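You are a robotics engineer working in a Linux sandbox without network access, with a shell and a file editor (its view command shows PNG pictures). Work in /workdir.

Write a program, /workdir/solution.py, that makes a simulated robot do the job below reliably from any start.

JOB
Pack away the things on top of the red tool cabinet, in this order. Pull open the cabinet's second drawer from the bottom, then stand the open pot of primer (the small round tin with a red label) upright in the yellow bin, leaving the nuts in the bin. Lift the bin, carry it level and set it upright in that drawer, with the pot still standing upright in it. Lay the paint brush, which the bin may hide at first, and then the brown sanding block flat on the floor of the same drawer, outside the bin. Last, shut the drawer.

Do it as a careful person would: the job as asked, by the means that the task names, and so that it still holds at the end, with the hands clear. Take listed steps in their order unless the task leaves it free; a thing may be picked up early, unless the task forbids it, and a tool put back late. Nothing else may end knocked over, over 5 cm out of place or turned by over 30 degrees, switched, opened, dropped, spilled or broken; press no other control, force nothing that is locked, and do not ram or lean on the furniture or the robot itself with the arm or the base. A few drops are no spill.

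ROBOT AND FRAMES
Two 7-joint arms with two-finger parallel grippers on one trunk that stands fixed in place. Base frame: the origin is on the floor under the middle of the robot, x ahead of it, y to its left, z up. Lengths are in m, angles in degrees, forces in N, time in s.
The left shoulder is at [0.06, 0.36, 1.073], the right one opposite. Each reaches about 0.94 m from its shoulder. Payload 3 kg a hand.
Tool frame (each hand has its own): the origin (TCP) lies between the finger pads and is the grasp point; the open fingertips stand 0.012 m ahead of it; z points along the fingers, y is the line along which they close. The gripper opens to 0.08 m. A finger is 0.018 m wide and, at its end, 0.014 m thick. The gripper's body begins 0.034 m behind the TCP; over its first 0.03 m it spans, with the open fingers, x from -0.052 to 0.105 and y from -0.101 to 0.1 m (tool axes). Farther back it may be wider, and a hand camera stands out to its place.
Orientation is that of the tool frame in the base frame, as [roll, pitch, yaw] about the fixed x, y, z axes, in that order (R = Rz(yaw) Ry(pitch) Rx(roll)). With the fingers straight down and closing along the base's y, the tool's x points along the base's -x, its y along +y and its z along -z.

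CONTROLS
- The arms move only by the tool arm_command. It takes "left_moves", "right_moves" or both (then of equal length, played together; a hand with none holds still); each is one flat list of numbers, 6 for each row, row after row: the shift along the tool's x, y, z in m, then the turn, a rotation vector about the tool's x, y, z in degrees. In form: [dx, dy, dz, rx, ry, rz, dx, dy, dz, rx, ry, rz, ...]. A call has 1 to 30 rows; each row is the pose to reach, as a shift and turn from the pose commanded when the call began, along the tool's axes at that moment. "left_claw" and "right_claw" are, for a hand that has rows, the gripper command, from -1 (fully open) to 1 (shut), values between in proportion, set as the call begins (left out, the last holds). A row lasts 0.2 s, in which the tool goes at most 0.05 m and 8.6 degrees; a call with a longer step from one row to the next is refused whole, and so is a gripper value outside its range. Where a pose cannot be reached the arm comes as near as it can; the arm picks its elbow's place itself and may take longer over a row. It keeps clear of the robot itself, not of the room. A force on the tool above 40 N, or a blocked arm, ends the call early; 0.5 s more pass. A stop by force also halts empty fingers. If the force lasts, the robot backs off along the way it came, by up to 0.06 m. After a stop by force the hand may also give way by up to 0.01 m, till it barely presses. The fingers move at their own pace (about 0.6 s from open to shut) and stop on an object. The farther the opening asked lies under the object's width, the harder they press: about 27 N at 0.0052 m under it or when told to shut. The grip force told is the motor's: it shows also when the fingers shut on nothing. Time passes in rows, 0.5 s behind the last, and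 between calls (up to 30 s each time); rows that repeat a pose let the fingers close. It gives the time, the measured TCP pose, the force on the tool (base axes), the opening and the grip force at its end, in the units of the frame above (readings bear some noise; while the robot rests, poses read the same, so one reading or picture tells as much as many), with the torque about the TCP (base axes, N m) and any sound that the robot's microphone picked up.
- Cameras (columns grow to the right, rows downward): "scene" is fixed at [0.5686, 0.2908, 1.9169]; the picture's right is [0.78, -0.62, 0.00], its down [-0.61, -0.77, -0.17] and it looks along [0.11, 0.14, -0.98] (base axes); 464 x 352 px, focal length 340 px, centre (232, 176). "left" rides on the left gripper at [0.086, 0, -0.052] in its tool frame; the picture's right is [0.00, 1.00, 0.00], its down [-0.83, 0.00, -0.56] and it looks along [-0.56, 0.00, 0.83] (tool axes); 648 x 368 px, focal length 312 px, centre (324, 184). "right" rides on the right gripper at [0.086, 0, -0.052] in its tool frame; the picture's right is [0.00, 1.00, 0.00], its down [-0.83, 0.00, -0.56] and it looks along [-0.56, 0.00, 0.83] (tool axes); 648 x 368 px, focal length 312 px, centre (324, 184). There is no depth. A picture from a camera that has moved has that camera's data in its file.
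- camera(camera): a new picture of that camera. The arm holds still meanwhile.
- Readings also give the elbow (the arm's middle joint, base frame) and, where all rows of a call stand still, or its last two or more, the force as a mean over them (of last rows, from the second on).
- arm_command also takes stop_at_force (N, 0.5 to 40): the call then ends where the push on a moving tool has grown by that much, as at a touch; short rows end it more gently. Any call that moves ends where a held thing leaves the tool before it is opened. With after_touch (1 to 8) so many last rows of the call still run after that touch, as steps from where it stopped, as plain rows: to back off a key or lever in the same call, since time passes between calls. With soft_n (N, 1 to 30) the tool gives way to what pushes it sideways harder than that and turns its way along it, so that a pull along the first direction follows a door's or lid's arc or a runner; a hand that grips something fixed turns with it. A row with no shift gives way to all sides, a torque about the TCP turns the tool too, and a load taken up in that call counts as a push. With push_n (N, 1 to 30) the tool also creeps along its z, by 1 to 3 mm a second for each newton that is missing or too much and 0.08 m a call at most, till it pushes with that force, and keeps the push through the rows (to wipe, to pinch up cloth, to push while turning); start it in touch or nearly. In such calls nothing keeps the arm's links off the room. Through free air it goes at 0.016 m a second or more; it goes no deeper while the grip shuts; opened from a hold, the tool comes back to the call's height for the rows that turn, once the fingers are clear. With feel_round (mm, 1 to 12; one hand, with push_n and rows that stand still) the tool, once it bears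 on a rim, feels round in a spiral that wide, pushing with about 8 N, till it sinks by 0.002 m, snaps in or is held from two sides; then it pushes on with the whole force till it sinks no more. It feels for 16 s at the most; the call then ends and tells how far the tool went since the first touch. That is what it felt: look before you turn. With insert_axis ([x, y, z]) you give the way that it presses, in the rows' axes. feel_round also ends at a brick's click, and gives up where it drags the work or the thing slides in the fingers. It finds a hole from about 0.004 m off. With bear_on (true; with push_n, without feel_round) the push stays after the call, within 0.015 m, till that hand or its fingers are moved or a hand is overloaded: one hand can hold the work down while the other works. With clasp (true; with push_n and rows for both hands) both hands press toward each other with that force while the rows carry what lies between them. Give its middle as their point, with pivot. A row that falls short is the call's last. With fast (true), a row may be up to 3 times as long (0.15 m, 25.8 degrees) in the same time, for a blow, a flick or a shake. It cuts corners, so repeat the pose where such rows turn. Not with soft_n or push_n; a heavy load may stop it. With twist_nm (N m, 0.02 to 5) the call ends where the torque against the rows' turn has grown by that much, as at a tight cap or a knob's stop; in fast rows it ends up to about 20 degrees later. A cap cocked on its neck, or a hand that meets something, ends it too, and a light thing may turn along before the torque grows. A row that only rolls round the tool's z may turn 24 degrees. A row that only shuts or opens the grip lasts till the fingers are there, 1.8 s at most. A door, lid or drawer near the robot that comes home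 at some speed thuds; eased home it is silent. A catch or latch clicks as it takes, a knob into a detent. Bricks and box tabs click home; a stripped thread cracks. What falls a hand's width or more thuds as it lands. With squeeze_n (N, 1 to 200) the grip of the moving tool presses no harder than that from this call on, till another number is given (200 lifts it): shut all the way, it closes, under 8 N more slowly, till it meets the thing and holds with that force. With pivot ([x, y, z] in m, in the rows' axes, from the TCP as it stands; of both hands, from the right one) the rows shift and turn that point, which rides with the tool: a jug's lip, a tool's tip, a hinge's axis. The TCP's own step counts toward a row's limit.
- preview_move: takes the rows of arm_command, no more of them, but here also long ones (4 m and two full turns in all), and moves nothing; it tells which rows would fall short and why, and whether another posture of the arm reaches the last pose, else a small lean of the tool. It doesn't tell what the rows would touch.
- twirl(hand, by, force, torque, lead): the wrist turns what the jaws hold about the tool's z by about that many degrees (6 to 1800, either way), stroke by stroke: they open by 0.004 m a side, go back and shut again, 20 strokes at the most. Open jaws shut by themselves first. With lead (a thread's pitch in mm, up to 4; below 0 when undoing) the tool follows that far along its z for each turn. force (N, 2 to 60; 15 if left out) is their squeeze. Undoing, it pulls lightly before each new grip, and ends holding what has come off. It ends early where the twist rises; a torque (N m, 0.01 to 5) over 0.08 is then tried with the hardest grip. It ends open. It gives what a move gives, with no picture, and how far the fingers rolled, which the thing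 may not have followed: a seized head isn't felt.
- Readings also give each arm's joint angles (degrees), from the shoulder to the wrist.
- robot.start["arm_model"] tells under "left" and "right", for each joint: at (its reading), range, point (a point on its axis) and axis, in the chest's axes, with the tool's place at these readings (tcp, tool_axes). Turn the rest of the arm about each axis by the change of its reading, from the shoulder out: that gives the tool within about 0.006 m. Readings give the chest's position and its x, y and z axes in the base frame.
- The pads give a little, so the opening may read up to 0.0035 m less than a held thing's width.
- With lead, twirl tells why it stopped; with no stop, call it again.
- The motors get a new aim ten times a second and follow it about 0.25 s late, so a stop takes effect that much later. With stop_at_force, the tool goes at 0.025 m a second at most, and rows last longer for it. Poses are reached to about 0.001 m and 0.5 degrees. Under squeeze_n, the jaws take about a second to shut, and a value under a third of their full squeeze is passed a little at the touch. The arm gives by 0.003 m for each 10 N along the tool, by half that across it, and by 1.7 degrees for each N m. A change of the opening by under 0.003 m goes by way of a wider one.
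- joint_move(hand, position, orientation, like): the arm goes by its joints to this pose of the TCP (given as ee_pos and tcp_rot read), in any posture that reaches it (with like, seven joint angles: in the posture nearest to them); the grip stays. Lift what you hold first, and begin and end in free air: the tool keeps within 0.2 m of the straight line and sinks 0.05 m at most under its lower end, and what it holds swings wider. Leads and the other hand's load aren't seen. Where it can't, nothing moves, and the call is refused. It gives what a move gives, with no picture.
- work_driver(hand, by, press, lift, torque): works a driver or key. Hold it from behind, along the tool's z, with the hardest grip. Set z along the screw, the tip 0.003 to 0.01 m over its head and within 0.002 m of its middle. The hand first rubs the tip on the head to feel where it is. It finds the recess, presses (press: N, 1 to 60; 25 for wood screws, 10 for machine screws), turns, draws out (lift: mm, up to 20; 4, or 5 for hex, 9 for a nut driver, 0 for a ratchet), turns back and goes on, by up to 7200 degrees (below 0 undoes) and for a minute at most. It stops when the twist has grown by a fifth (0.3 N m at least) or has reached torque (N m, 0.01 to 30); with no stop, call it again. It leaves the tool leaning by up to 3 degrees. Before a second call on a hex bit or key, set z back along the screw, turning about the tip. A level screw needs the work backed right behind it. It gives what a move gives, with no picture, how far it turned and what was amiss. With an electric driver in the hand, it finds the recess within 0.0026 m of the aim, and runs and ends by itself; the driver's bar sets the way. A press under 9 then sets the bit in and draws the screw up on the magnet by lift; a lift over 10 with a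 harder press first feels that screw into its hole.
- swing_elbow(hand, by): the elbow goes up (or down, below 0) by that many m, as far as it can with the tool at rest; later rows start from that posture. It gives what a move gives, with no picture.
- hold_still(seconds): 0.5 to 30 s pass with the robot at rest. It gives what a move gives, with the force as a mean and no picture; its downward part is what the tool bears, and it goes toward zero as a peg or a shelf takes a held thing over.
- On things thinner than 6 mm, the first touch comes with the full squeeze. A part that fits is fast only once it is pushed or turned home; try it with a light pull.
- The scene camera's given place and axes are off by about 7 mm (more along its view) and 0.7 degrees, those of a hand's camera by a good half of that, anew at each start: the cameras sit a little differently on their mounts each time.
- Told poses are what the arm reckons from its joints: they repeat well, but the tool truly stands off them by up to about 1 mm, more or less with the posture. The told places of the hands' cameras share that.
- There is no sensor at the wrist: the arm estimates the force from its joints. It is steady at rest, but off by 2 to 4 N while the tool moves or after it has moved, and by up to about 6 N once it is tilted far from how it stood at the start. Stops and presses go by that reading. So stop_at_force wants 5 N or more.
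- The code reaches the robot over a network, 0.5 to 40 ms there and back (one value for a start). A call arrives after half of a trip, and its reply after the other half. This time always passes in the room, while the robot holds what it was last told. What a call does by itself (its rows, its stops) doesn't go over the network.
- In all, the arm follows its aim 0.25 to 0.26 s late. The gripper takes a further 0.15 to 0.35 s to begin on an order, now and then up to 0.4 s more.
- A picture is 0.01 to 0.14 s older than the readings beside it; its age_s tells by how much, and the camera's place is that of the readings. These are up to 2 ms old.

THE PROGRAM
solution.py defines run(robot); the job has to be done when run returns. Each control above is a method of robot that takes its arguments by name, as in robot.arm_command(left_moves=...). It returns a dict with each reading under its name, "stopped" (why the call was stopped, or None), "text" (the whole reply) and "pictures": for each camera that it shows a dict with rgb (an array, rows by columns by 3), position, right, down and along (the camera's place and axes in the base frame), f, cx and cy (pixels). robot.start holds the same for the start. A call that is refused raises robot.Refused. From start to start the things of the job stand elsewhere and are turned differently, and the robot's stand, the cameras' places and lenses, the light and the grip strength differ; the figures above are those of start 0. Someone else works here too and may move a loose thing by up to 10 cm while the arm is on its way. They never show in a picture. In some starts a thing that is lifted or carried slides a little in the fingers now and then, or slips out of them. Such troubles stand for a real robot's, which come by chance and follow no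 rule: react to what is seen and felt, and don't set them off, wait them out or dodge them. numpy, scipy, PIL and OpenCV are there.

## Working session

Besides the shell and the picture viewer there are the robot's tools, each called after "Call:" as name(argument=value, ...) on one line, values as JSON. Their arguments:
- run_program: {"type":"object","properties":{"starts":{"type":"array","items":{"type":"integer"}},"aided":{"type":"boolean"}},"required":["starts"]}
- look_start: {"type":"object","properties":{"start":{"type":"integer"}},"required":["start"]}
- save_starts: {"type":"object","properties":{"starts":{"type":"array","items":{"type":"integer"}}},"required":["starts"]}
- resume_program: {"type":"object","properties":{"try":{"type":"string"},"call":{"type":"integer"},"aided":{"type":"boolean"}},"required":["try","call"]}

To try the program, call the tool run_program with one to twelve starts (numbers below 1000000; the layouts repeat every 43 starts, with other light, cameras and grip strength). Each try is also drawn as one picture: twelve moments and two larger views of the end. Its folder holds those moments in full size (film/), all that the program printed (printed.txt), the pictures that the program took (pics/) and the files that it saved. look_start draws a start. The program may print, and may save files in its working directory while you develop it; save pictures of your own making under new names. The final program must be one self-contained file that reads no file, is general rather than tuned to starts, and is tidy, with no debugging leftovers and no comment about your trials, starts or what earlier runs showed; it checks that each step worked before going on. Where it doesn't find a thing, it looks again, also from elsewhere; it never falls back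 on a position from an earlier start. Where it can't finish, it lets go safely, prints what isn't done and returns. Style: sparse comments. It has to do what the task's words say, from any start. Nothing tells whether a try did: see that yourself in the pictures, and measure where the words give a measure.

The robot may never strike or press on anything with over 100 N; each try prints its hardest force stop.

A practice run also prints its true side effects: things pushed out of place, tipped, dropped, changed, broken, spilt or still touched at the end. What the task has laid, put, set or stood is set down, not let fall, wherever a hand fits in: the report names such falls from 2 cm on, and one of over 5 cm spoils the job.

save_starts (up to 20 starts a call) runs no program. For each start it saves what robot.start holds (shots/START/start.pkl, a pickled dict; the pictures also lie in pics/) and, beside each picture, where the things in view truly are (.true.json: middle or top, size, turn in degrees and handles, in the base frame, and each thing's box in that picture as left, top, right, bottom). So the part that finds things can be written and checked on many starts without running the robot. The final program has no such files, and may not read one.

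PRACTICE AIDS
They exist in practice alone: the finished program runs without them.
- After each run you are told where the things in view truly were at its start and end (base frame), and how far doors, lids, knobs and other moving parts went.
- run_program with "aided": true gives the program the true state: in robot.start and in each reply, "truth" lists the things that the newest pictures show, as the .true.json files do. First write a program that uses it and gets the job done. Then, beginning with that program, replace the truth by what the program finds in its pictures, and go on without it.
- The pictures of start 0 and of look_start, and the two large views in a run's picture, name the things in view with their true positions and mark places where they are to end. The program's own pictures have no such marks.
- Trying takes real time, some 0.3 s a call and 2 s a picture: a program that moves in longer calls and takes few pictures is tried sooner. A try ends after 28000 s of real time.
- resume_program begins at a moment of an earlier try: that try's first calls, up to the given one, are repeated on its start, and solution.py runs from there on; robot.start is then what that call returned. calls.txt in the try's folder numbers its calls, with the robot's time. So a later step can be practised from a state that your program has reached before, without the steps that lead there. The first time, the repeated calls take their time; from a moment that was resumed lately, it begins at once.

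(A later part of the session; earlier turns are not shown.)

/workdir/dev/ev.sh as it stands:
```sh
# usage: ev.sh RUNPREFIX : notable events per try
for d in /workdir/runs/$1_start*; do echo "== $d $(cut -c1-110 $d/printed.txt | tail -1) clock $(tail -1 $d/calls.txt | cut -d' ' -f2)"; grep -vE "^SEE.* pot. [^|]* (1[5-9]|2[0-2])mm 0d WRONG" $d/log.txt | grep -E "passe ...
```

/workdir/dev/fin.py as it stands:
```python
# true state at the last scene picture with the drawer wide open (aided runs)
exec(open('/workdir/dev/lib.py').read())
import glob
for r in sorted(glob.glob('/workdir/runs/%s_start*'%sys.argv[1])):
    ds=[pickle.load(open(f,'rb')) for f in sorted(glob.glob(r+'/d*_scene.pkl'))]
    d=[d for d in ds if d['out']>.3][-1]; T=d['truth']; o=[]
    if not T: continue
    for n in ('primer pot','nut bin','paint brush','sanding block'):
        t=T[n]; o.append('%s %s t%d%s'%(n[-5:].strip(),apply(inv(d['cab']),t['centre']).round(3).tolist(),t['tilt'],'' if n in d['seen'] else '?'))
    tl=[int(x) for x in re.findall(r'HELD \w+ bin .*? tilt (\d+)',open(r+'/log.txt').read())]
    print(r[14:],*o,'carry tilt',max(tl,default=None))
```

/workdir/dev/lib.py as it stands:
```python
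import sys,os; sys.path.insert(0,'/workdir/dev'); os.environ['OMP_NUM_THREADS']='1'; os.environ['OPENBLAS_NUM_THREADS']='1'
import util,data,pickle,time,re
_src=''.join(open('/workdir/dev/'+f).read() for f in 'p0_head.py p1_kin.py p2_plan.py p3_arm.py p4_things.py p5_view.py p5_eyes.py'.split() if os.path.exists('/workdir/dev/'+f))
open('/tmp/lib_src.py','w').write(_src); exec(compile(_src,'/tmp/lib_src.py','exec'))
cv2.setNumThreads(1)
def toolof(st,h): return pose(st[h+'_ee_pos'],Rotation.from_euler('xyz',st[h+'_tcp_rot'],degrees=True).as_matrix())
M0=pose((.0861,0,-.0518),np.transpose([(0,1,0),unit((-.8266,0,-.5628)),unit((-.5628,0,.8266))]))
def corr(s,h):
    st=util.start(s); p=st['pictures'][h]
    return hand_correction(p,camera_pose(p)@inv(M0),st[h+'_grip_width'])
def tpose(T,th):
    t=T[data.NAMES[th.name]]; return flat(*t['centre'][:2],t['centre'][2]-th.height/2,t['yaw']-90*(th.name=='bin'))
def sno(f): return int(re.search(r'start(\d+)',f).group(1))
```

Call:
run_program(starts=[215,216,217,218,219,220,221,222,223,224,225,226], aided=true)

```text
start 215: the program ran to its end; ended at 442 s after 272 calls; force stops 0; side effects: none; picture: runs/043_start215/film.png
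truly, at the start (base frame, m): fifth tool cabinet drawer middle [0.682, 0.399, 0.433], slid to 0.0 (shut 0.0, open 0.375); primer pot middle [0.947, 0.402, 0.997], turned -55.0 degrees; nut bin top [0.643, 0.395, 0.964], turned 41.0 degrees; nut bin middle [0.643, 0.395, 1.022], turned 41.0 degrees; paint brush middle [0.793, 0.643, 0.968], turned -46.0 degrees; sanding block middle [0.561, 0.606, 0.975], turned 178.0 degrees; nut middle [0.558, 0.423, 0.968], turned -98.0 degrees; nut middle [0.604, 0.451, 0.968], turned -123.0 degrees; nut middle [0.601, 0.395, 0.968], turned -113.0 degrees; nut middle [0.615, 0.418, 0.968], turned -97.0 degrees; nut middle [0.629, 0.475, 0.968], turned -98.0 degrees; nut middle [0.648, 0.442, 0.968], turned -85.0 degrees; nut middle [0.627, 0.354, 0.968], turned -125.0 degrees; nut middle [0.651, 0.391, 0.968], turned -97.0 degrees; nut middle [0.64, 0.327, 0.968], turned -88.0 degrees; nut middle [0.684, 0.416, 0.968], turned -91.0 degrees
truly, at the end (base frame, m): fifth tool cabinet drawer middle [0.682, 0.399, 0.433], slid to -0.0 (shut 0.0, open 0.375); sanding block middle [0.627, 0.53, 0.381], turned 135.0 degrees
truly, parts that move: fifth tool cabinet drawer slides from 0 (shut) to 375 (open) mm: 0 at the start, 0 to 367.2 on the way, -0 at the end; top tool cabinet drawer slides from 0 (shut) to 375 (open) mm: 0 at the start, 0 to 0 on the way, 0 at the end; second tool cabinet drawer slides from 0 (shut) to 375 (open) mm: 0 at the start, 0 to 0 on the way, 0 at the end; third tool cabinet drawer slides from 0 (shut) to 375 (open) mm: 0 at the start, 0 to 0 on the way, 0 at the end; fourth tool cabinet drawer slides from 0 (shut) to 375 (open) mm: 0 at the start, 0 to 0 on the way, 0 at the end; bottom tool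 cabinet drawer slides from 0 (shut) to 375 (open) mm: 0 at the start, 0 to 0 on the way, 0 at the end
All things are packed away and the drawer is shut.

start 216: the program ran to its end; ended at 477 s after 285 calls; force stops 0; side effects: bin nut tipped; bin nut tipped; bin nut was pushed out of place; bin nut was pushed out of place; picture: runs/043_start216/film.png
truly, at the start (base frame, m): fifth tool cabinet drawer middle [0.682, 0.329, 0.433], slid to 0.0 (shut 0.0, open 0.375); primer pot middle [0.928, 0.332, 0.997], turned -84.0 degrees; nut bin top [0.679, 0.325, 0.964], turned -135.0 degrees; nut bin middle [0.679, 0.325, 1.022], turned -135.0 degrees; paint brush middle [0.788, 0.552, 0.968], turned -29.0 degrees; sanding block middle [0.556, 0.469, 0.975], turned 50.0 degrees; nut middle [0.678, 0.393, 0.968], turned 96.0 degrees; nut middle [0.693, 0.367, 0.968], turned 59.0 degrees
truly, at the end (base frame, m): fifth tool cabinet drawer middle [0.682, 0.329, 0.433], slid to -0.0 (shut 0.0, open 0.375); sanding block middle [0.701, 0.472, 0.381], turned 45.0 degrees
truly, parts that move: fifth tool cabinet drawer slides from 0 (shut) to 375 (open) mm: 0 at the start, 0 to 368.5 on the way, -0 at the end; top tool cabinet drawer slides from 0 (shut) to 375 (open) mm: 0 at the start, 0 to 0 on the way, 0 at the end; second tool cabinet drawer slides from 0 (shut) to 375 (open) mm: 0 at the start, 0 to 0 on the way, 0 at the end; third tool cabinet drawer slides from 0 (shut) to 375 (open) mm: 0 at the start, 0 to 0 on the way, 0 at the end; fourth tool cabinet drawer slides from 0 (shut) to 375 (open) mm: 0 at the start, 0 to 0 on the way, 0 at the end; bottom tool cabinet drawer slides from 0 (shut) to 375 (open) mm: 0 at the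 start, 0 to 0 on the way, 0 at the end
All things are packed away and the drawer is shut.

start 217: the program ran to its end; ended at 525 s after 319 calls; force stops 0; side effects: none; picture: runs/043_start217/film.png
truly, at the start (base frame, m): fifth tool cabinet drawer middle [0.715, -0.3, 0.433], slid to 0.0 (shut 0.0, open 0.375); primer pot middle [0.658, -0.543, 0.997], turned 53.0 degrees; nut bin top [0.71, -0.3, 0.964], turned -180.0 degrees; nut bin middle [0.71, -0.3, 1.022], turned -180.0 degrees; paint brush middle [0.942, -0.131, 0.968], turned 65.0 degrees; sanding block middle [0.802, -0.089, 0.975], turned -53.0 degrees; nut middle [0.676, -0.333, 0.968], turned 54.0 degrees; nut middle [0.703, -0.369, 0.968], turned 16.0 degrees; nut middle [0.716, -0.336, 0.968], turned 42.0 degrees; nut middle [0.707, -0.292, 0.968], turned 42.0 degrees; nut middle [0.742, -0.328, 0.968], turned 26.0 degrees; nut middle [0.756, -0.378, 0.968], turned 41.0 degrees; nut middle [0.749, -0.28, 0.968], turned 14.0 degrees
truly, at the end (base frame, m): fifth tool cabinet drawer middle [0.715, -0.3, 0.433], slid to -0.0 (shut 0.0, open 0.375); nut bin middle [0.769, -0.109, 0.429], turned -90.0 degrees; paint brush middle [0.738, -0.472, 0.374], turned 149.0 degrees; sanding block middle [0.768, -0.349, 0.381], turned -90.0 degrees
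truly, parts that move: fifth tool cabinet drawer slides from 0 (shut) to 375 (open) mm: 0 at the start, 0 to 366.1 on the way, -0 at the end; top tool cabinet drawer slides from 0 (shut) to 375 (open) mm: 0 at the start, 0 to 0 on the way, 0 at the end; fourth tool cabinet drawer slides from 0 (shut) to 375 (open) mm: 0 at the start, 0 to 0 on the way, 0 at the end; third tool cabinet drawer slides from 0 (shut) to 375 (open) mm: 0 at the start, 0 to 0 on the way, 0 at the end; second tool cabinet drawer slides from 0 (shut) to 375 (open) mm: 0 at the start, 0 to 0 on the way, 0 at the end; bottom tool cabinet drawer slides from 0 (shut) to 375 (open) mm: 0 at the start, 0 to 0 on the way, 0 at the end; right steel cupboard door turns from 0 (shut) to 105 (open) degrees: 0 at the start, 0 to 0 on the way, 0 at the end
All things are packed away and the drawer is shut.

start 218: the program ran to its end; ended at 388 s after 226 calls; force stops 0; side effects: none; picture: runs/043_start218/film.png
truly, at the start (base frame, m): fifth tool cabinet drawer middle [0.682, 0.541, 0.433], slid to 0.0 (shut 0.0, open 0.375); primer pot middle [0.878, 0.454, 0.997], turned 48.0 degrees; nut bin top [0.679, 0.537, 0.964], turned -135.0 degrees; nut bin middle [0.679, 0.537, 1.022], turned -135.0 degrees; paint brush middle [0.854, 0.69, 0.968], turned -105.0 degrees; sanding block middle [0.67, 0.758, 0.975], turned 110.0 degrees; nut middle [0.643, 0.574, 0.968], turned 46.0 degrees; nut middle [0.671, 0.541, 0.968], turned 87.0 degrees; nut middle [0.723, 0.484, 0.968], turned 61.0 degrees; nut middle [0.721, 0.54, 0.968], turned 71.0 degrees; nut middle [0.766, 0.515, 0.968], turned 86.0 degrees; top tool cabinet drawer middle [0.687, 0.545, 0.872], slid to 0.0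 (shut 0.0, open 0.375)
truly, at the end (base frame, m): fifth tool cabinet drawer middle [0.682, 0.541, 0.433], slid to -0.0 (shut 0.0, open 0.375); paint brush middle [0.655, 0.56, 0.374], turned -14.0 degrees; sanding block middle [0.725, 0.657, 0.381], turned 45.0 degrees
truly, parts that move: fifth tool cabinet drawer slides from 0 (shut) to 375 (open) mm: 0 at the start, 0 to 368.4 on the way, -0 at the end; top tool cabinet drawer slides from 0 (shut) to 375 (open) mm: 0 at the start, 0 to 0 on the way, 0 at the end; second tool cabinet drawer slides from 0 (shut) to 375 (open) mm: 0 at the start, 0 to 0 on the way, 0 at the end; third tool cabinet drawer slides from 0 (shut) to 375 (open) mm: 0 at the start, 0 to 0 on the way, 0 at the end; fourth tool cabinet drawer slides from 0 (shut) to 375 (open) mm: 0 at the start, 0 to 0 on the way, 0 at the end; bottom tool cabinet drawer slides from 0 (shut) to 375 (open) mm: 0 at the start, 0 to 0 on the way, 0 at the end
All things are packed away and the drawer is shut.

start 219: the program ran to its end; ended at 485 s after 299 calls; force stops 0; side effects: none; picture: runs/043_start219/film.png
truly, at the start (base frame, m): fifth tool cabinet drawer middle [0.715, 0.05, 0.433], slid to 0.0 (shut 0.0, open 0.375); primer pot middle [0.737, -0.186, 0.997], turned -101.0 degrees; nut bin top [0.71, 0.05, 0.964], turned -180.0 degrees; nut bin middle [0.71, 0.05, 1.022], turned -180.0 degrees; paint brush middle [0.925, 0.095, 0.968], turned -160.0 degrees; sanding block middle [0.662, 0.294, 0.975], turned -27.0 degrees; nut middle [0.756, -0.028, 0.968], turned 41.0 degrees; nut middle [0.742, 0.022, 0.968], turned 26.0 degrees; nut middle [0.757, 0.099, 0.968], turned 51.0 degrees; nut middle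 [0.749, 0.07, 0.968], turned 14.0 degrees
truly, at the end (base frame, m): fifth tool cabinet drawer middle [0.715, 0.05, 0.433], slid to -0.0 (shut 0.0, open 0.375); sanding block middle [0.799, 0.198, 0.381], turned 0.0 degrees
truly, parts that move: fifth tool cabinet drawer slides from 0 (shut) to 375 (open) mm: 0 at the start, 0 to 366.7 on the way, -0 at the end; top tool cabinet drawer slides from 0 (shut) to 375 (open) mm: 0 at the start, 0 to 0 on the way, 0 at the end; second tool cabinet drawer slides from 0 (shut) to 375 (open) mm: 0 at the start, 0 to 0 on the way, 0 at the end; third tool cabinet drawer slides from 0 (shut) to 375 (open) mm: 0 at the start, 0 to 0 on the way, 0 at the end; fourth tool cabinet drawer slides from 0 (shut) to 375 (open) mm: 0 at the start, 0 to 0 on the way, 0 at the end; bottom tool cabinet drawer slides from 0 (shut) to 375 (open) mm: 0 at the start, 0 to 0 on the way, 0 at the end; right steel cupboard door turns from 0 (shut) to 105 (open) degrees: 0 at the start, 0 to 0 on the way, 0 at the end
All things are packed away and the drawer is shut.

start 220: the program ran to its end; ended at 536 s after 314 calls; force stops 0; side effects: none; picture: runs/043_start220/film.png
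truly, at the start (base frame, m): fifth tool cabinet drawer middle [0.715, 0.15, 0.433], slid to 0.0 (shut 0.0, open 0.375); primer pot middle [0.935, -0.105, 0.997], turned 131.0 degrees; nut bin top [0.71, 0.15, 0.964], turned -180.0 degrees; nut bin middle [0.71, 0.15, 1.022], turned -180.0 degrees; paint brush middle [0.92, 0.106, 0.968], turned 4.0 degrees; sanding block middle [0.792, 0.357, 0.975], turned 18.0 degrees; nut middle [0.716, 0.113, 0.968], turned 42.0 degrees; nut middle [0.742, 0.122, 0.968], turned 26.0 degrees; nut middle [0.707, 0.158, 0.968], turned 42.0 degrees; nut middle [0.749, 0.169, 0.968], turned 14.0 degrees; nut middle [0.71, 0.201, 0.968], turned 1.0 degrees; nut middle [0.757, 0.199, 0.968], turned 51.0 degrees; top tool cabinet drawer middle [0.721, 0.15, 0.872], slid to 0.0 (shut 0.0, open 0.375)
truly, at the end (base frame, m): fifth tool cabinet drawer middle [0.715, 0.15, 0.433], slid to -0.0 (shut 0.0, open 0.375); sanding block middle [0.829, 0.223, 0.381], turned 0.0 degrees; press ram middle [0.57, -0.57, 1.146], slid to 0.0 (shut 0.0, open 0.045); press lever middle [0.615, -0.52, 1.317], turned to -0.0 degrees (shut 0.0, open 86.0)
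truly, parts that move: fifth tool cabinet drawer slides from 0 (shut) to 375 (open) mm: 0 at the start, 0 to 366.8 on the way, -0 at the end; top tool cabinet drawer slides from 0 (shut) to 375 (open) mm: 0 at the start, 0 to 0 on the way, 0 at the end; press lever turns from 0 (shut) to 86 (open) degrees: -0 at the start, -0 to -0 on the way, -0 at the end; press ram slides from 0 (shut) to 45 (open) mm: 0 at the start, 0 to 0 on the way, 0 at the end; second tool cabinet drawer slides from 0 (shut) to 375 (open) mm: 0 at the start, 0 to 0 on the way, 0 at the end; third tool cabinet drawer slides from 0 (shut) to 375 (open) mm: 0 at the start, 0 to 0 on the way, 0 at the end; fourth tool cabinet drawer slides from 0 (shut) to 375 (open) mm: 0 at the start, 0 to 0 on the way, 0 at the end; bottom tool cabinet drawer slides from 0 (shut) to 375 (open) mm: 0 at the start, 0 to 0 on the way, 0 at the end
All things are packed away and the drawer is shut.

start 221: the program ran to its end; ended at 506 s after 303 calls; force stops 0; side effects: none; picture: runs/043_start221/film.png
truly, at the start (base frame, m): fifth tool cabinet drawer middle [0.765, 0.1, 0.433], slid to 0.0 (shut 0.0, open 0.375); primer pot middle [0.723, -0.165, 0.997], turned -138.0 degrees; nut bin top [0.76, 0.1, 0.964], turned -180.0 degrees; nut bin middle [0.76, 0.1, 1.022], turned -180.0 degrees; paint brush middle [0.948, 0.314, 0.968], turned -94.0 degrees; sanding block middle [0.834, 0.352, 0.975], turned 67.0 degrees; nut middle [0.718, 0.03, 0.968], turned 41.0 degrees; nut middle [0.753, 0.031, 0.968], turned 16.0 degrees; nut middle [0.806, 0.022, 0.968], turned 41.0 degrees; nut middle [0.726, 0.067, 0.968], turned 54.0 degrees; nut middle [0.766, 0.064, 0.968], turned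 42.0 degrees; nut middle [0.792, 0.072, 0.968], turned 26.0 degrees; nut middle [0.757, 0.108, 0.968], turned 42.0 degrees; nut middle [0.799, 0.12, 0.968], turned 14.0 degrees; nut middle [0.76, 0.152, 0.968], turned 1.0 degrees; nut middle [0.807, 0.149, 0.968], turned 51.0 degrees
truly, at the end (base frame, m): fifth tool cabinet drawer middle [0.765, 0.1, 0.433], slid to -0.0 (shut 0.0, open 0.375); nut bin middle [0.82, -0.092, 0.429], turned 90.0 degrees; paint brush middle [0.817, 0.271, 0.374], turned 0.0 degrees; sanding block middle [0.818, 0.151, 0.381], turned 0.0 degrees
truly, parts that move: fifth tool cabinet drawer slides from 0 (shut) to 375 (open) mm: 0 at the start, 0 to 364.2 on the way, -0 at the end; press ram slides from 0 (shut) to 45 (open) mm: 0 at the start, 0 to 0 on the way, 0 at the end; top tool cabinet drawer slides from 0 (shut) to 375 (open) mm: 0 at the start, 0 to 0 on the way, 0 at the end; second tool cabinet drawer slides from 0 (shut) to 375 (open) mm: 0 at the start, 0 to 0 on the way, 0 at the end; third tool cabinet drawer slides from 0 (shut) to 375 (open) mm: 0 at the start, 0 to 0 on the way, 0 at the end; fourth tool cabinet drawer slides from 0 (shut) to 375 (open) mm: 0 at the start, 0 to 0 on the way, 0 at the end; bottom tool cabinet drawer slides from 0 (shut) to 375 (open) mm: 0 at the start, 0 to 0 on the way, 0 at the end
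All things are packed away and the drawer is shut.

start 222: the program ran to its end; ended at 488 s after 292 calls; force stops 0; side effects: none; picture: runs/043_start222/film.png
truly, at the start (base frame, m): fifth tool cabinet drawer middle [0.715, 0.25, 0.433], slid to 0.0 (shut 0.0, open 0.375); primer pot middle [0.848, -0.023, 0.997], turned -67.0 degrees; nut bin top [0.718, 0.266, 0.964], turned -164.0 degrees; nut bin middle [0.718, 0.266, 1.022], turned -164.0 degrees; paint brush middle [0.952, 0.298, 0.968], turned 122.0 degrees; sanding block middle [0.783, 0.482, 0.975], turned -51.0 degrees; nut middle [0.73, 0.198, 0.968], turned 32.0 degrees; nut middle [0.704, 0.316, 0.968], turned 16.0 degrees; nut middle [0.734, 0.233, 0.968], turned 58.0 degrees; nut middle [0.713, 0.273, 0.968], turned 58.0 degrees; nut middle [0.75, 0.326, 0.968], turned 66.0 degrees; nut middle [0.783, 0.204, 0.968], turned 56.0 degrees; nut middle [0.756, 0.248, 0.968], turned 42.0 degrees; nut middle [0.75, 0.295, 0.968], turned 30.0 degrees
truly, at the end (base frame, m): fifth tool cabinet drawer middle [0.715, 0.25, 0.433], slid to -0.0 (shut 0.0, open 0.375); sanding block middle [0.767, 0.299, 0.381], turned 0.0 degrees; press ram middle [0.57, -0.47, 1.146], slid to 0.0 (shut 0.0, open 0.045); press lever middle [0.615, -0.419, 1.317], turned to -0.0 degrees (shut 0.0, open 86.0); press die middle [0.57, -0.47, 1.018], slid to -0.0 (shut 0.0, open 0.007)
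truly, parts that move: fifth tool cabinet drawer slides from 0 (shut) to 375 (open) mm: 0 at the start, 0 to 366.7 on the way, -0 at the end; press lever turns from 0 (shut) to 86 (open) degrees: -0 at the start, -0 to -0 on the way, -0 at the end; press ram slides from 0 (shut) to 45 (open) mm: 0 at the start, 0 to 0 on the way, 0 at the end; press die slides from 0 (shut) to 7 (open) mm: -0 at the start, -0 to -0 on the way, -0 at the end; right steel cupboard door turns from 0 (shut) to 105 (open) degrees: 0 at the start, 0 to 0 on the way, 0 at the end; third tool cabinet drawer slides from 0 (shut) to 375 (open) mm: 0 at the start, 0 to 0 on the way, 0 at the end; second tool cabinet drawer slides from 0 (shut) to 375 (open) mm: 0 at the start, 0 to 0 on the way, 0 at the end; fourth tool cabinet drawer slides from 0 (shut) to 375 (open) mm: 0 at the start, 0 to 0 on the way, 0 at the end
All things are packed away and the drawer is shut.

start 223: the program ran to its end; ended at 453 s after 271 calls; force stops 0; side effects: none; picture: runs/043_start223/film.png
truly, at the start (base frame, m): fifth tool cabinet drawer middle [0.665, -0.1, 0.433], slid to 0.0 (shut 0.0, open 0.375); primer pot middle [0.877, -0.331, 0.997], turned -147.0 degrees; nut bin top [0.66, -0.1, 0.964], turned -180.0 degrees; nut bin middle [0.66, -0.1, 1.022], turned -180.0 degrees; paint brush middle [0.892, -0.108, 0.968], turned 56.0 degrees; sanding block middle [0.736, 0.17, 0.975], turned 95.0 degrees; nut middle [0.653, -0.169, 0.968], turned 16.0 degrees; nut middle [0.666, -0.137, 0.968], turned 42.0 degrees; nut middle [0.706, -0.178, 0.968], turned 41.0 degrees; nut middle [0.692, -0.128, 0.968], turned 26.0 degrees; nut middle [0.657, -0.092, 0.968], turned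 42.0 degrees; nut middle [0.699, -0.081, 0.968], turned 14.0 degrees; nut middle [0.66, -0.049, 0.968], turned 1.0 degrees; nut middle [0.707, -0.051, 0.968], turned 51.0 degrees; top tool cabinet drawer middle [0.671, -0.1, 0.872], slid to 0.0 (shut 0.0, open 0.375)
truly, at the end (base frame, m): fifth tool cabinet drawer middle [0.665, -0.1, 0.433], slid to -0.0 (shut 0.0, open 0.375); paint brush middle [0.653, -0.006, 0.374], turned 120.0 degrees; sanding block middle [0.743, 0.055, 0.381], turned 89.0 degrees
truly, parts that move: fifth tool cabinet drawer slides from 0 (shut) to 375 (open) mm: 0 at the start, 0 to 354.3 on the way, -0 at the end; top tool cabinet drawer slides from 0 (shut) to 375 (open) mm: 0 at the start, 0 to 0 on the way, 0 at the end; right steel cupboard door turns from 0 (shut) to 105 (open) degrees: 0 at the start, 0 to 0 on the way, 0 at the end; left steel cupboard door turns from 0 (shut) to 105 (open) degrees: 0 at the start, 0 to 0 on the way, 0 at the end; fourth tool cabinet drawer slides from 0 (shut) to 375 (open) mm: 0 at the start, 0 to 0 on the way, 0 at the end; third tool cabinet drawer slides from 0 (shut) to 375 (open) mm: 0 at the start, 0 to 0 on the way, 0 at the end; second tool cabinet drawer slides from 0 (shut) to 375 (open) mm: 0 at the start, 0 to 0 on the way, 0 at the end; bottom tool cabinet drawer slides from 0 (shut) to 375 (open) mm: 0 at the start, 0 to 0 on the way, 0 at the end
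All things are packed away and the drawer is shut.

start 224: the program ran to its end; ended at 493 s after 303 calls; force stops 0; side effects: none; picture: runs/043_start224/film.png
truly, at the start (base frame, m): fifth tool cabinet drawer middle [0.715, 0.25, 0.433], slid to 0.0 (shut 0.0, open 0.375); primer pot middle [0.747, -0.023, 0.997], turned -99.0 degrees; nut bin top [0.71, 0.25, 0.964], turned -180.0 degrees; nut bin middle [0.71, 0.25, 1.022], turned -180.0 degrees; paint brush middle [0.973, 0.267, 0.968], turned -117.0 degrees; sanding block middle [0.676, 0.519, 0.975], turned -22.0 degrees
truly, at the end (base frame, m): fifth tool cabinet drawer middle [0.715, 0.25, 0.433], slid to -0.0 (shut 0.0, open 0.375); paint brush middle [0.795, 0.44, 0.374], turned -28.0 degrees; sanding block middle [0.768, 0.317, 0.381], turned -90.0 degrees
truly, parts that move: fifth tool cabinet drawer slides from 0 (shut) to 375 (open) mm: 0 at the start, 0 to 366.6 on the way, -0 at the end; top tool cabinet drawer slides from 0 (shut) to 375 (open) mm: 0 at the start, 0 to 0 on the way, 0 at the end; right steel cupboard door turns from 0 (shut) to 105 (open) degrees: 0 at the start, 0 to 0 on the way, 0 at the end; fourth tool cabinet drawer slides from 0 (shut) to 375 (open) mm: 0 at the start, 0 to 0 on the way, 0 at the end; third tool cabinet drawer slides from 0 (shut) to 375 (open) mm: 0 at the start, 0 to 0 on the way, 0 at the end; second tool cabinet drawer slides from 0 (shut) to 375 (open) mm: 0 at the start, 0 to 0 on the way, 0 at the end; bottom tool cabinet drawer slides from 0 (shut) to 375 (open) mm: 0 at the start, 0 to 0 on the way, 0 at the end
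All things are packed away and the drawer is shut.

start 225: the program ran to its end; ended at 570 s after 326 calls; force stops 0; side effects: none; picture: runs/043_start225/film.png
truly, at the start (base frame, m): fifth tool cabinet drawer middle [0.715, 0.15, 0.433], slid to 0.0 (shut 0.0, open 0.375); primer pot middle [0.813, -0.123, 0.997], turned 40.0 degrees; nut bin top [0.716, 0.115, 0.964], turned -149.0 degrees; nut bin middle [0.716, 0.115, 1.022], turned -149.0 degrees; paint brush middle [0.958, 0.174, 0.968], turned -103.0 degrees; sanding block middle [0.727, 0.357, 0.975], turned -127.0 degrees; nut middle [0.648, 0.145, 0.968], turned 62.0 degrees; nut middle [0.69, 0.159, 0.968], turned 32.0 degrees; nut middle [0.731, 0.181, 0.968], turned 82.0 degrees; nut middle [0.717, 0.033, 0.968], turned 72.0 degrees; nut middle [0.672, 0.101, 0.968], turned 80.0 degrees; nut middle [0.739, 0.152, 0.968], turned 45.0 degrees; nut middle [0.704, 0.069, 0.968], turned 85.0 degrees; nut middle [0.71, 0.12, 0.968], turned 73.0 degrees; nut middle [0.746, 0.052, 0.968], turned 48.0 degrees; nut middle [0.74, 0.087, 0.968], turned 74.0 degrees
truly, at the end (base frame, m): fifth tool cabinet drawer middle [0.715, 0.15, 0.433], slid to -0.0 (shut 0.0, open 0.375); paint brush middle [0.768, 0.162, 0.374], turned 0.0 degrees; sanding block middle [0.77, 0.301, 0.381], turned -179.0 degrees; press ram middle [0.57, -0.57, 1.146], slid to 0.0 (shut 0.0, open 0.045); press lever middle [0.615, -0.52, 1.317], turned to -0.0 degrees (shut 0.0, open 86.0)
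truly, parts that move: fifth tool cabinet drawer slides from 0 (shut) to 375 (open) mm: 0 at the start, 0 to 367.1 on the way, -0 at the end; press lever turns from 0 (shut) to 86 (open) degrees: -0 at the start, -0 to -0 on the way, -0 at the end; press ram slides from 0 (shut) to 45 (open) mm: 0 at the start, 0 to 0 on the way, 0 at the end; top tool cabinet drawer slides from 0 (shut) to 375 (open) mm: 0 at the start, 0 to 0 on the way, 0 at the end; second tool cabinet drawer slides from 0 (shut) to 375 (open) mm: 0 at the start, 0 to 0 on the way, 0 at the end; third tool cabinet drawer slides from 0 (shut) to 375 (open) mm: 0 at the start, 0 to 0 on the way, 0 at the end; fourth tool cabinet drawer slides from 0 (shut) to 375 (open) mm: 0 at the start, 0 to 0 on the way, 0 at the end; bottom tool cabinet drawer slides from 0 (shut) to 375 (open) mm: 0 at the start, 0 to 0 on the way, 0 at the end
All things are packed away and the drawer is shut.

start 226: the program ran to its end; ended at 519 s after 314 calls; force stops 0; side effects: none; picture: runs/043_start226/film.png
truly, at the start (base frame, m): fifth tool cabinet drawer middle [0.715, -0.05, 0.433], slid to 0.0 (shut 0.0, open 0.375); primer pot middle [0.666, -0.285, 0.997], turned -5.0 degrees; nut bin top [0.71, -0.05, 0.964], turned -180.0 degrees; nut bin middle [0.71, -0.05, 1.022], turned -180.0 degrees; paint brush middle [0.848, -0.246, 0.968], turned -6.0 degrees; sanding block middle [0.786, 0.159, 0.975], turned 113.0 degrees; nut middle [0.703, -0.119, 0.968], turned 16.0 degrees; nut middle [0.71, 0.001, 0.968], turned 1.0 degrees; nut middle [0.716, -0.087, 0.968], turned 42.0 degrees; nut middle [0.707, -0.042, 0.968], turned 42.0 degrees; nut middle [0.756, -0.128, 0.968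], turned 41.0 degrees; nut middle [0.742, -0.078, 0.968], turned 26.0 degrees; nut middle [0.757, -0.001, 0.968], turned 51.0 degrees; nut middle [0.749, -0.031, 0.968], turned 14.0 degrees; top tool cabinet drawer middle [0.721, -0.05, 0.872], slid to 0.0 (shut 0.0, open 0.375)
truly, at the end (base frame, m): fifth tool cabinet drawer middle [0.715, -0.05, 0.433], slid to -0.0 (shut 0.0, open 0.375); sanding block middle [0.77, 0.082, 0.381], turned 90.0 degrees
truly, parts that move: fifth tool cabinet drawer slides from 0 (shut) to 375 (open) mm: 0 at the start, 0 to 372 on the way, -0 at the end; top tool cabinet drawer slides from 0 (shut) to 375 (open) mm: 0 at the start, 0 to 0 on the way, 0 at the end; second tool cabinet drawer slides from 0 (shut) to 375 (open) mm: 0 at the start, 0 to 0 on the way, 0 at the end; third tool cabinet drawer slides from 0 (shut) to 375 (open) mm: 0 at the start, 0 to 0 on the way, 0 at the end; fourth tool cabinet drawer slides from 0 (shut) to 375 (open) mm: 0 at the start, 0 to 0 on the way, 0 at the end; bottom tool cabinet drawer slides from 0 (shut) to 375 (open) mm: 0 at the start, 0 to 0 on the way, 0 at the end; right steel cupboard door turns from 0 (shut) to 105 (open) degrees: 0 at the start, 0 to 0 on the way, 0 at the end
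All things are packed away and the drawer is shut.
```

```bash
cd /workdir && bash dev/ev.sh 043 170 2>&1 | tail -60; python dev/fin.py 043 2>&1 | tail -30
```

```text
P pot left 1.97 0.151 0.001 0.973; P bin left 0.67 -0.164 -0.19 0.366; 
  #113 174.4 l arm_c moves=3 p[0.708, 0.373, 1.122] F[-0.8, 1.6, 0.6] w0.0 17.4 STOP row 3: the held thing left the tool
HELD advance bin [0.656, 0.317, 1.022] tilt 0 slid [-3. 25. 78.] w 0.0 pot tilt 0
P bin left 0.67 -0.164 -0.19 0.366; 
HELD lifted bin [0.658, 0.318, 1.034] tilt 7 slid [-2. 16. 26.] w 0.0096 pot tilt 7
HELD advance bin [0.591, -0.028, 0.626] tilt 10 slid [-0. 22. 33.] w 0.0112 pot tilt 10
HELD advance bin [0.592, -0.03, 0.439] tilt 8 slid [-0. 21. 36.] w 0.0106 pot tilt 8
P brush left 1.43 -0.164 0.17 0.366; 
FAILED take
P brush left 1.81 -0.164 0.19 0.366; 
HELD advance brush [0.324, 0.233, 0.574] tilt 10 slid [-3.  1. 14.] w 0.0304 pot tilt 0
HELD advance brush [0.322, 0.232, 0.39] tilt 10 slid [-4.  0. 15.] w 0.0304 pot tilt 0
P sanding block left 0.69 -0.104 0.09 0.366; 
== /workdir/runs/043_start217 All things are packed away and the drawer is shut. clock 524.9
SEE #16 r pot- d0.66/0.39/0.04 LOST | bin+ d0.96/0.93 4mm 0d | brush+ d0.97/0.91 3mm 0d | block+ d0.98/0.91 4mm 1d
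P pot right 1.08 0.152 0. 0.973; P bin right 0.79 -0.164 0.19 0.366; DRAG brush; P brush right 1.22 -0.194 -0.17 0.366; P sanding block right 1.09 -0.164 -0.05 0.366; 
== /workdir/runs/043_start218 All things are packed away and the drawer is shut. clock 388.1
P pot left 3.89 0.151 -0.001 0.973; P bin left 0.63 -0.164 -0.19 0.366; P brush left 1.59 -0.224 0.03 0.366; P sanding block left 1.01 -0.104 0.05 0.366; 
== /workdir/runs/043_start219 All things are packed away and the drawer is shut. clock 485.4
   REFUSED left [-44.6  39.1  22.6 137.1  67.6 134.6 -74.8] 
   REFUSED left [-38.7  23.9  20.1 139.   58.5 131.7 -66.5] 
P bin left 0.82 0.14 0.06 0.96; P pot left 2.08 0.147 0.055 0.973; P bin left 0.66 -0.164 -0.19 0.366; P brush left 2.38 -0.224 0.07 0.366; P sanding block left 0.78 -0.134 0.15 0.366; 
== /workdir/runs/043_start220 All things are packed away and the drawer is shut. clock 536.4
P pot right 1.56 0.14 -0.24 0.96; P pot left 1.11 0.152 -0.001 0.973; P bin left 0.63 -0.165 -0.19 0.366; P brush left 1.75 -0.225 0.05 0.366; 
FAILED take
P brush left 1.73 -0.225 0.05 0.366; P sanding block left 0.79 -0.105 0.07 0.366; 
== /workdir/runs/043_start221 All things are packed away and the drawer is shut. clock 506.3
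P pot left 2.64 0.148 -0.001 0.973; P bin left 0.62 -0.164 -0.19 0.366; P sanding block left 1.31 0.14 0. 0.96; DRAG brush; DRAG brush; P brush left 0.87 -0.164 0.17 0.366; P sanding block left 0.82 -0.164 0.05 0.366; 
SEE #246 s pot+ n0.91/0.46/0.15 23mm 0d WRONG | bin+ n0.78/0.49 3mm 0d | brush-  1mm 1d | block-  [0.753, 0.102, 0.96]66
== /workdir/runs/043_start222 All things are packed away and the drawer is shut. clock 487.8
P pot left 1.79 0.159 0.016 0.973; P bin left 0.78 -0.164 -0.19 0.366; 
HELD advance bin [0.4, 0.058, 0.626] tilt 7 slid [  5. -19.  32.] w 0.0097 pot tilt 7
HELD advance bin [0.401, 0.059, 0.443] tilt 7 slid [  5. -19.  32.] w 0.0101 pot tilt 7
  #140 219.1 l joint dq 36.9 p[0.492, 0.295, 1.221] F[0.8, 0.1, -0.4] w0.0284 0.0 
DRAG brush; P brush left 1.19 -0.164 0.17 0.366; P sanding block left 0.84 -0.164 0.05 0.366; 
== /workdir/runs/043_start223 All things are packed away and the drawer is shut. clock 453.0
P pot right 0.96 0.151 0. 0.973; P bin right 0.72 -0.157 -0.19 0.366; P brush right 2.19 -0.217 0.09 0.366; P sanding block left 0.88 -0.127 0.15 0.366; 
== /workdir/runs/043_start224 All things are packed away and the drawer is shut. clock 493.4
P pot left 1.08 0.151 0. 0.973; P bin left 0.69 -0.164 -0.19 0.366; DRAG brush; P brush left 1.11 -0.134 0.19 0.366; P sanding block left 1.35 -0.164 0.07 0.366; 
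== /workdir/runs/043_start225 All things are packed away and the drawer is shut. clock 570.5
   REFUSED left [-39.7  41.8  21.8 142.   68.1 127.5 -81.3] 
P pot right 1.15 0.11 -0.24 0.96; P pot left 1.15 0.159 -0.036 0.973; P bin left 0.76 -0.165 -0.19 0.366; 
HELD advance bin [0.393, -0.038, 0.45] tilt 7 slid [ -3. -15.  24.] w 0.0091 pot tilt 7
DRAG brush; P brush left 1.06 -0.165 0.01 0.366; P sanding block left 0.76 -0.165 0.13 0.366; 
FAILED aim
P sanding block left 0.77 -0.165 0.15 0.366; 
== /workdir/runs/043_start226 All things are packed away and the drawer is shut. clock 519.0
SEE #16 r pot- d1.00/0.36/0.24 LOST | bin+ d0.97/0.92 2mm 0d | brush+ d0.98/0.88 2mm -1d | block+ d0.89/0.67 4mm 2d
P pot right 1.08 0.152 -0. 0.973; 
  #79 128.5 r joint dq 31.6 p[0.524, -0.252, 1.344] F[-0.1, 0.5, 2.8] w0.08 0.1 
P bin left 0.64 -0.164 -0.19 0.366; P brush right 1.46 -0.164 0.01 0.366; 
HELD advance brush [0.386, -0.039, 0.582] tilt 9 slid [ 5. -0.  8.] w 0.0503 pot tilt 0
  #171 279.0 r arm_c moves=9 p[0.356, -0.039, 0.45] F[-1.7, -1.9, -0.6] w0.0 23.2 STOP row 8: the held thing left the tool heard: thud
HELD advance brush [0.382, -0.042, 0.374] tilt 0 slid [-7. -2. 70.] w 0.0 pot tilt 0
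P brush right 1.71 -0.164 0.01 0.366; 
FAILED aim
P sanding block left 0.84 -0.164 0.13 0.366; 
  #217 361.5 l arm_c moves=4 p[0.708, 0.15, 1.026] F[-0.5, 0.1, -1.2] w0.0 22.8 STOP row 4: the held thing left the tool
HELD advance sanding block [0.775, 0.159, 0.975] tilt 0 slid [-15.  66.  40.] w 0.0 pot tilt 0
P sanding block left 0.79 -0.164 0.13 0.366; 
043_start215 r pot [-0.166, -0.197, 0.415] t0 t bin [-0.165, -0.197, 0.429] t0 brush [-0.168, 0.01, 0.374] t0 block [-0.165, 0.13, 0.381] t0 carry tilt 9
043_start216 r pot [-0.165, -0.214, 0.415] t0 t bin [-0.163, -0.195, 0.429] t0 brush [-0.167, 0.187, 0.374] t0 block [-0.104, 0.089, 0.381] t0 carry tilt 10
043_start217 r pot [-0.163, 0.197, 0.415] t0 t bin [-0.165, 0.193, 0.429] t0 brush [-0.196, -0.17, 0.374] t0 block [-0.165, -0.047, 0.381] t0 carry tilt 6
043_start218 r pot [-0.163, -0.194, 0.415] t0 t bin [-0.165, -0.196, 0.429] t0 brush [-0.224, 0.029, 0.374] t0 block [-0.105, 0.049, 0.381] t0 carry tilt 4
043_start219 r pot [-0.167, -0.197, 0.415] t0 t bin [-0.166, -0.196, 0.429] t0 brush [-0.224, 0.07, 0.374] t0 block [-0.132, 0.15, 0.381] t0 carry tilt 2
043_start220 r pot [-0.163, -0.198, 0.415] t0 t bin [-0.167, -0.196, 0.429] t0 brush [-0.223, 0.049, 0.374] t0 block [-0.105, 0.069, 0.381] t0 carry tilt 1
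043_start221 r pot [-0.163, -0.193, 0.415] t0 t bin [-0.164, -0.193, 0.429] t0 brush [-0.166, 0.17, 0.374] t0 block [-0.165, 0.05, 0.381] t0 carry tilt 1
043_start222 r pot [-0.161, -0.196, 0.415] t0 t bin [-0.16, -0.196, 0.429] t0 brush [-0.169, 0.169, 0.374] t0 block [-0.164, 0.05, 0.381] t0 carry tilt 7
043_start223 r pot [-0.154, -0.192, 0.415] t0 t bin [-0.161, -0.192, 0.429] t0 brush [-0.216, 0.088, 0.374] t0 block [-0.127, 0.149, 0.381] t0 carry tilt 1
043_start224 r pot [-0.164, -0.196, 0.415] t0 t bin [-0.164, -0.195, 0.429] t0 brush [-0.137, 0.191, 0.374] t0 block [-0.163, 0.068, 0.381] t0 carry tilt 3
043_start225 r pot [-0.169, -0.199, 0.415] t0 t bin [-0.168, -0.195, 0.429] t0 brush [-0.165, 0.01, 0.374] t0 block [-0.163, 0.149, 0.381] t0 carry tilt 7
043_start226 r pot [-0.163, -0.194, 0.415] t0 t bin [-0.164, -0.195, 0.429] t0 brush [-0.174, 0.006, 0.374] t0 block [-0.163, 0.13, 0.381] t0 carry tilt 1
```

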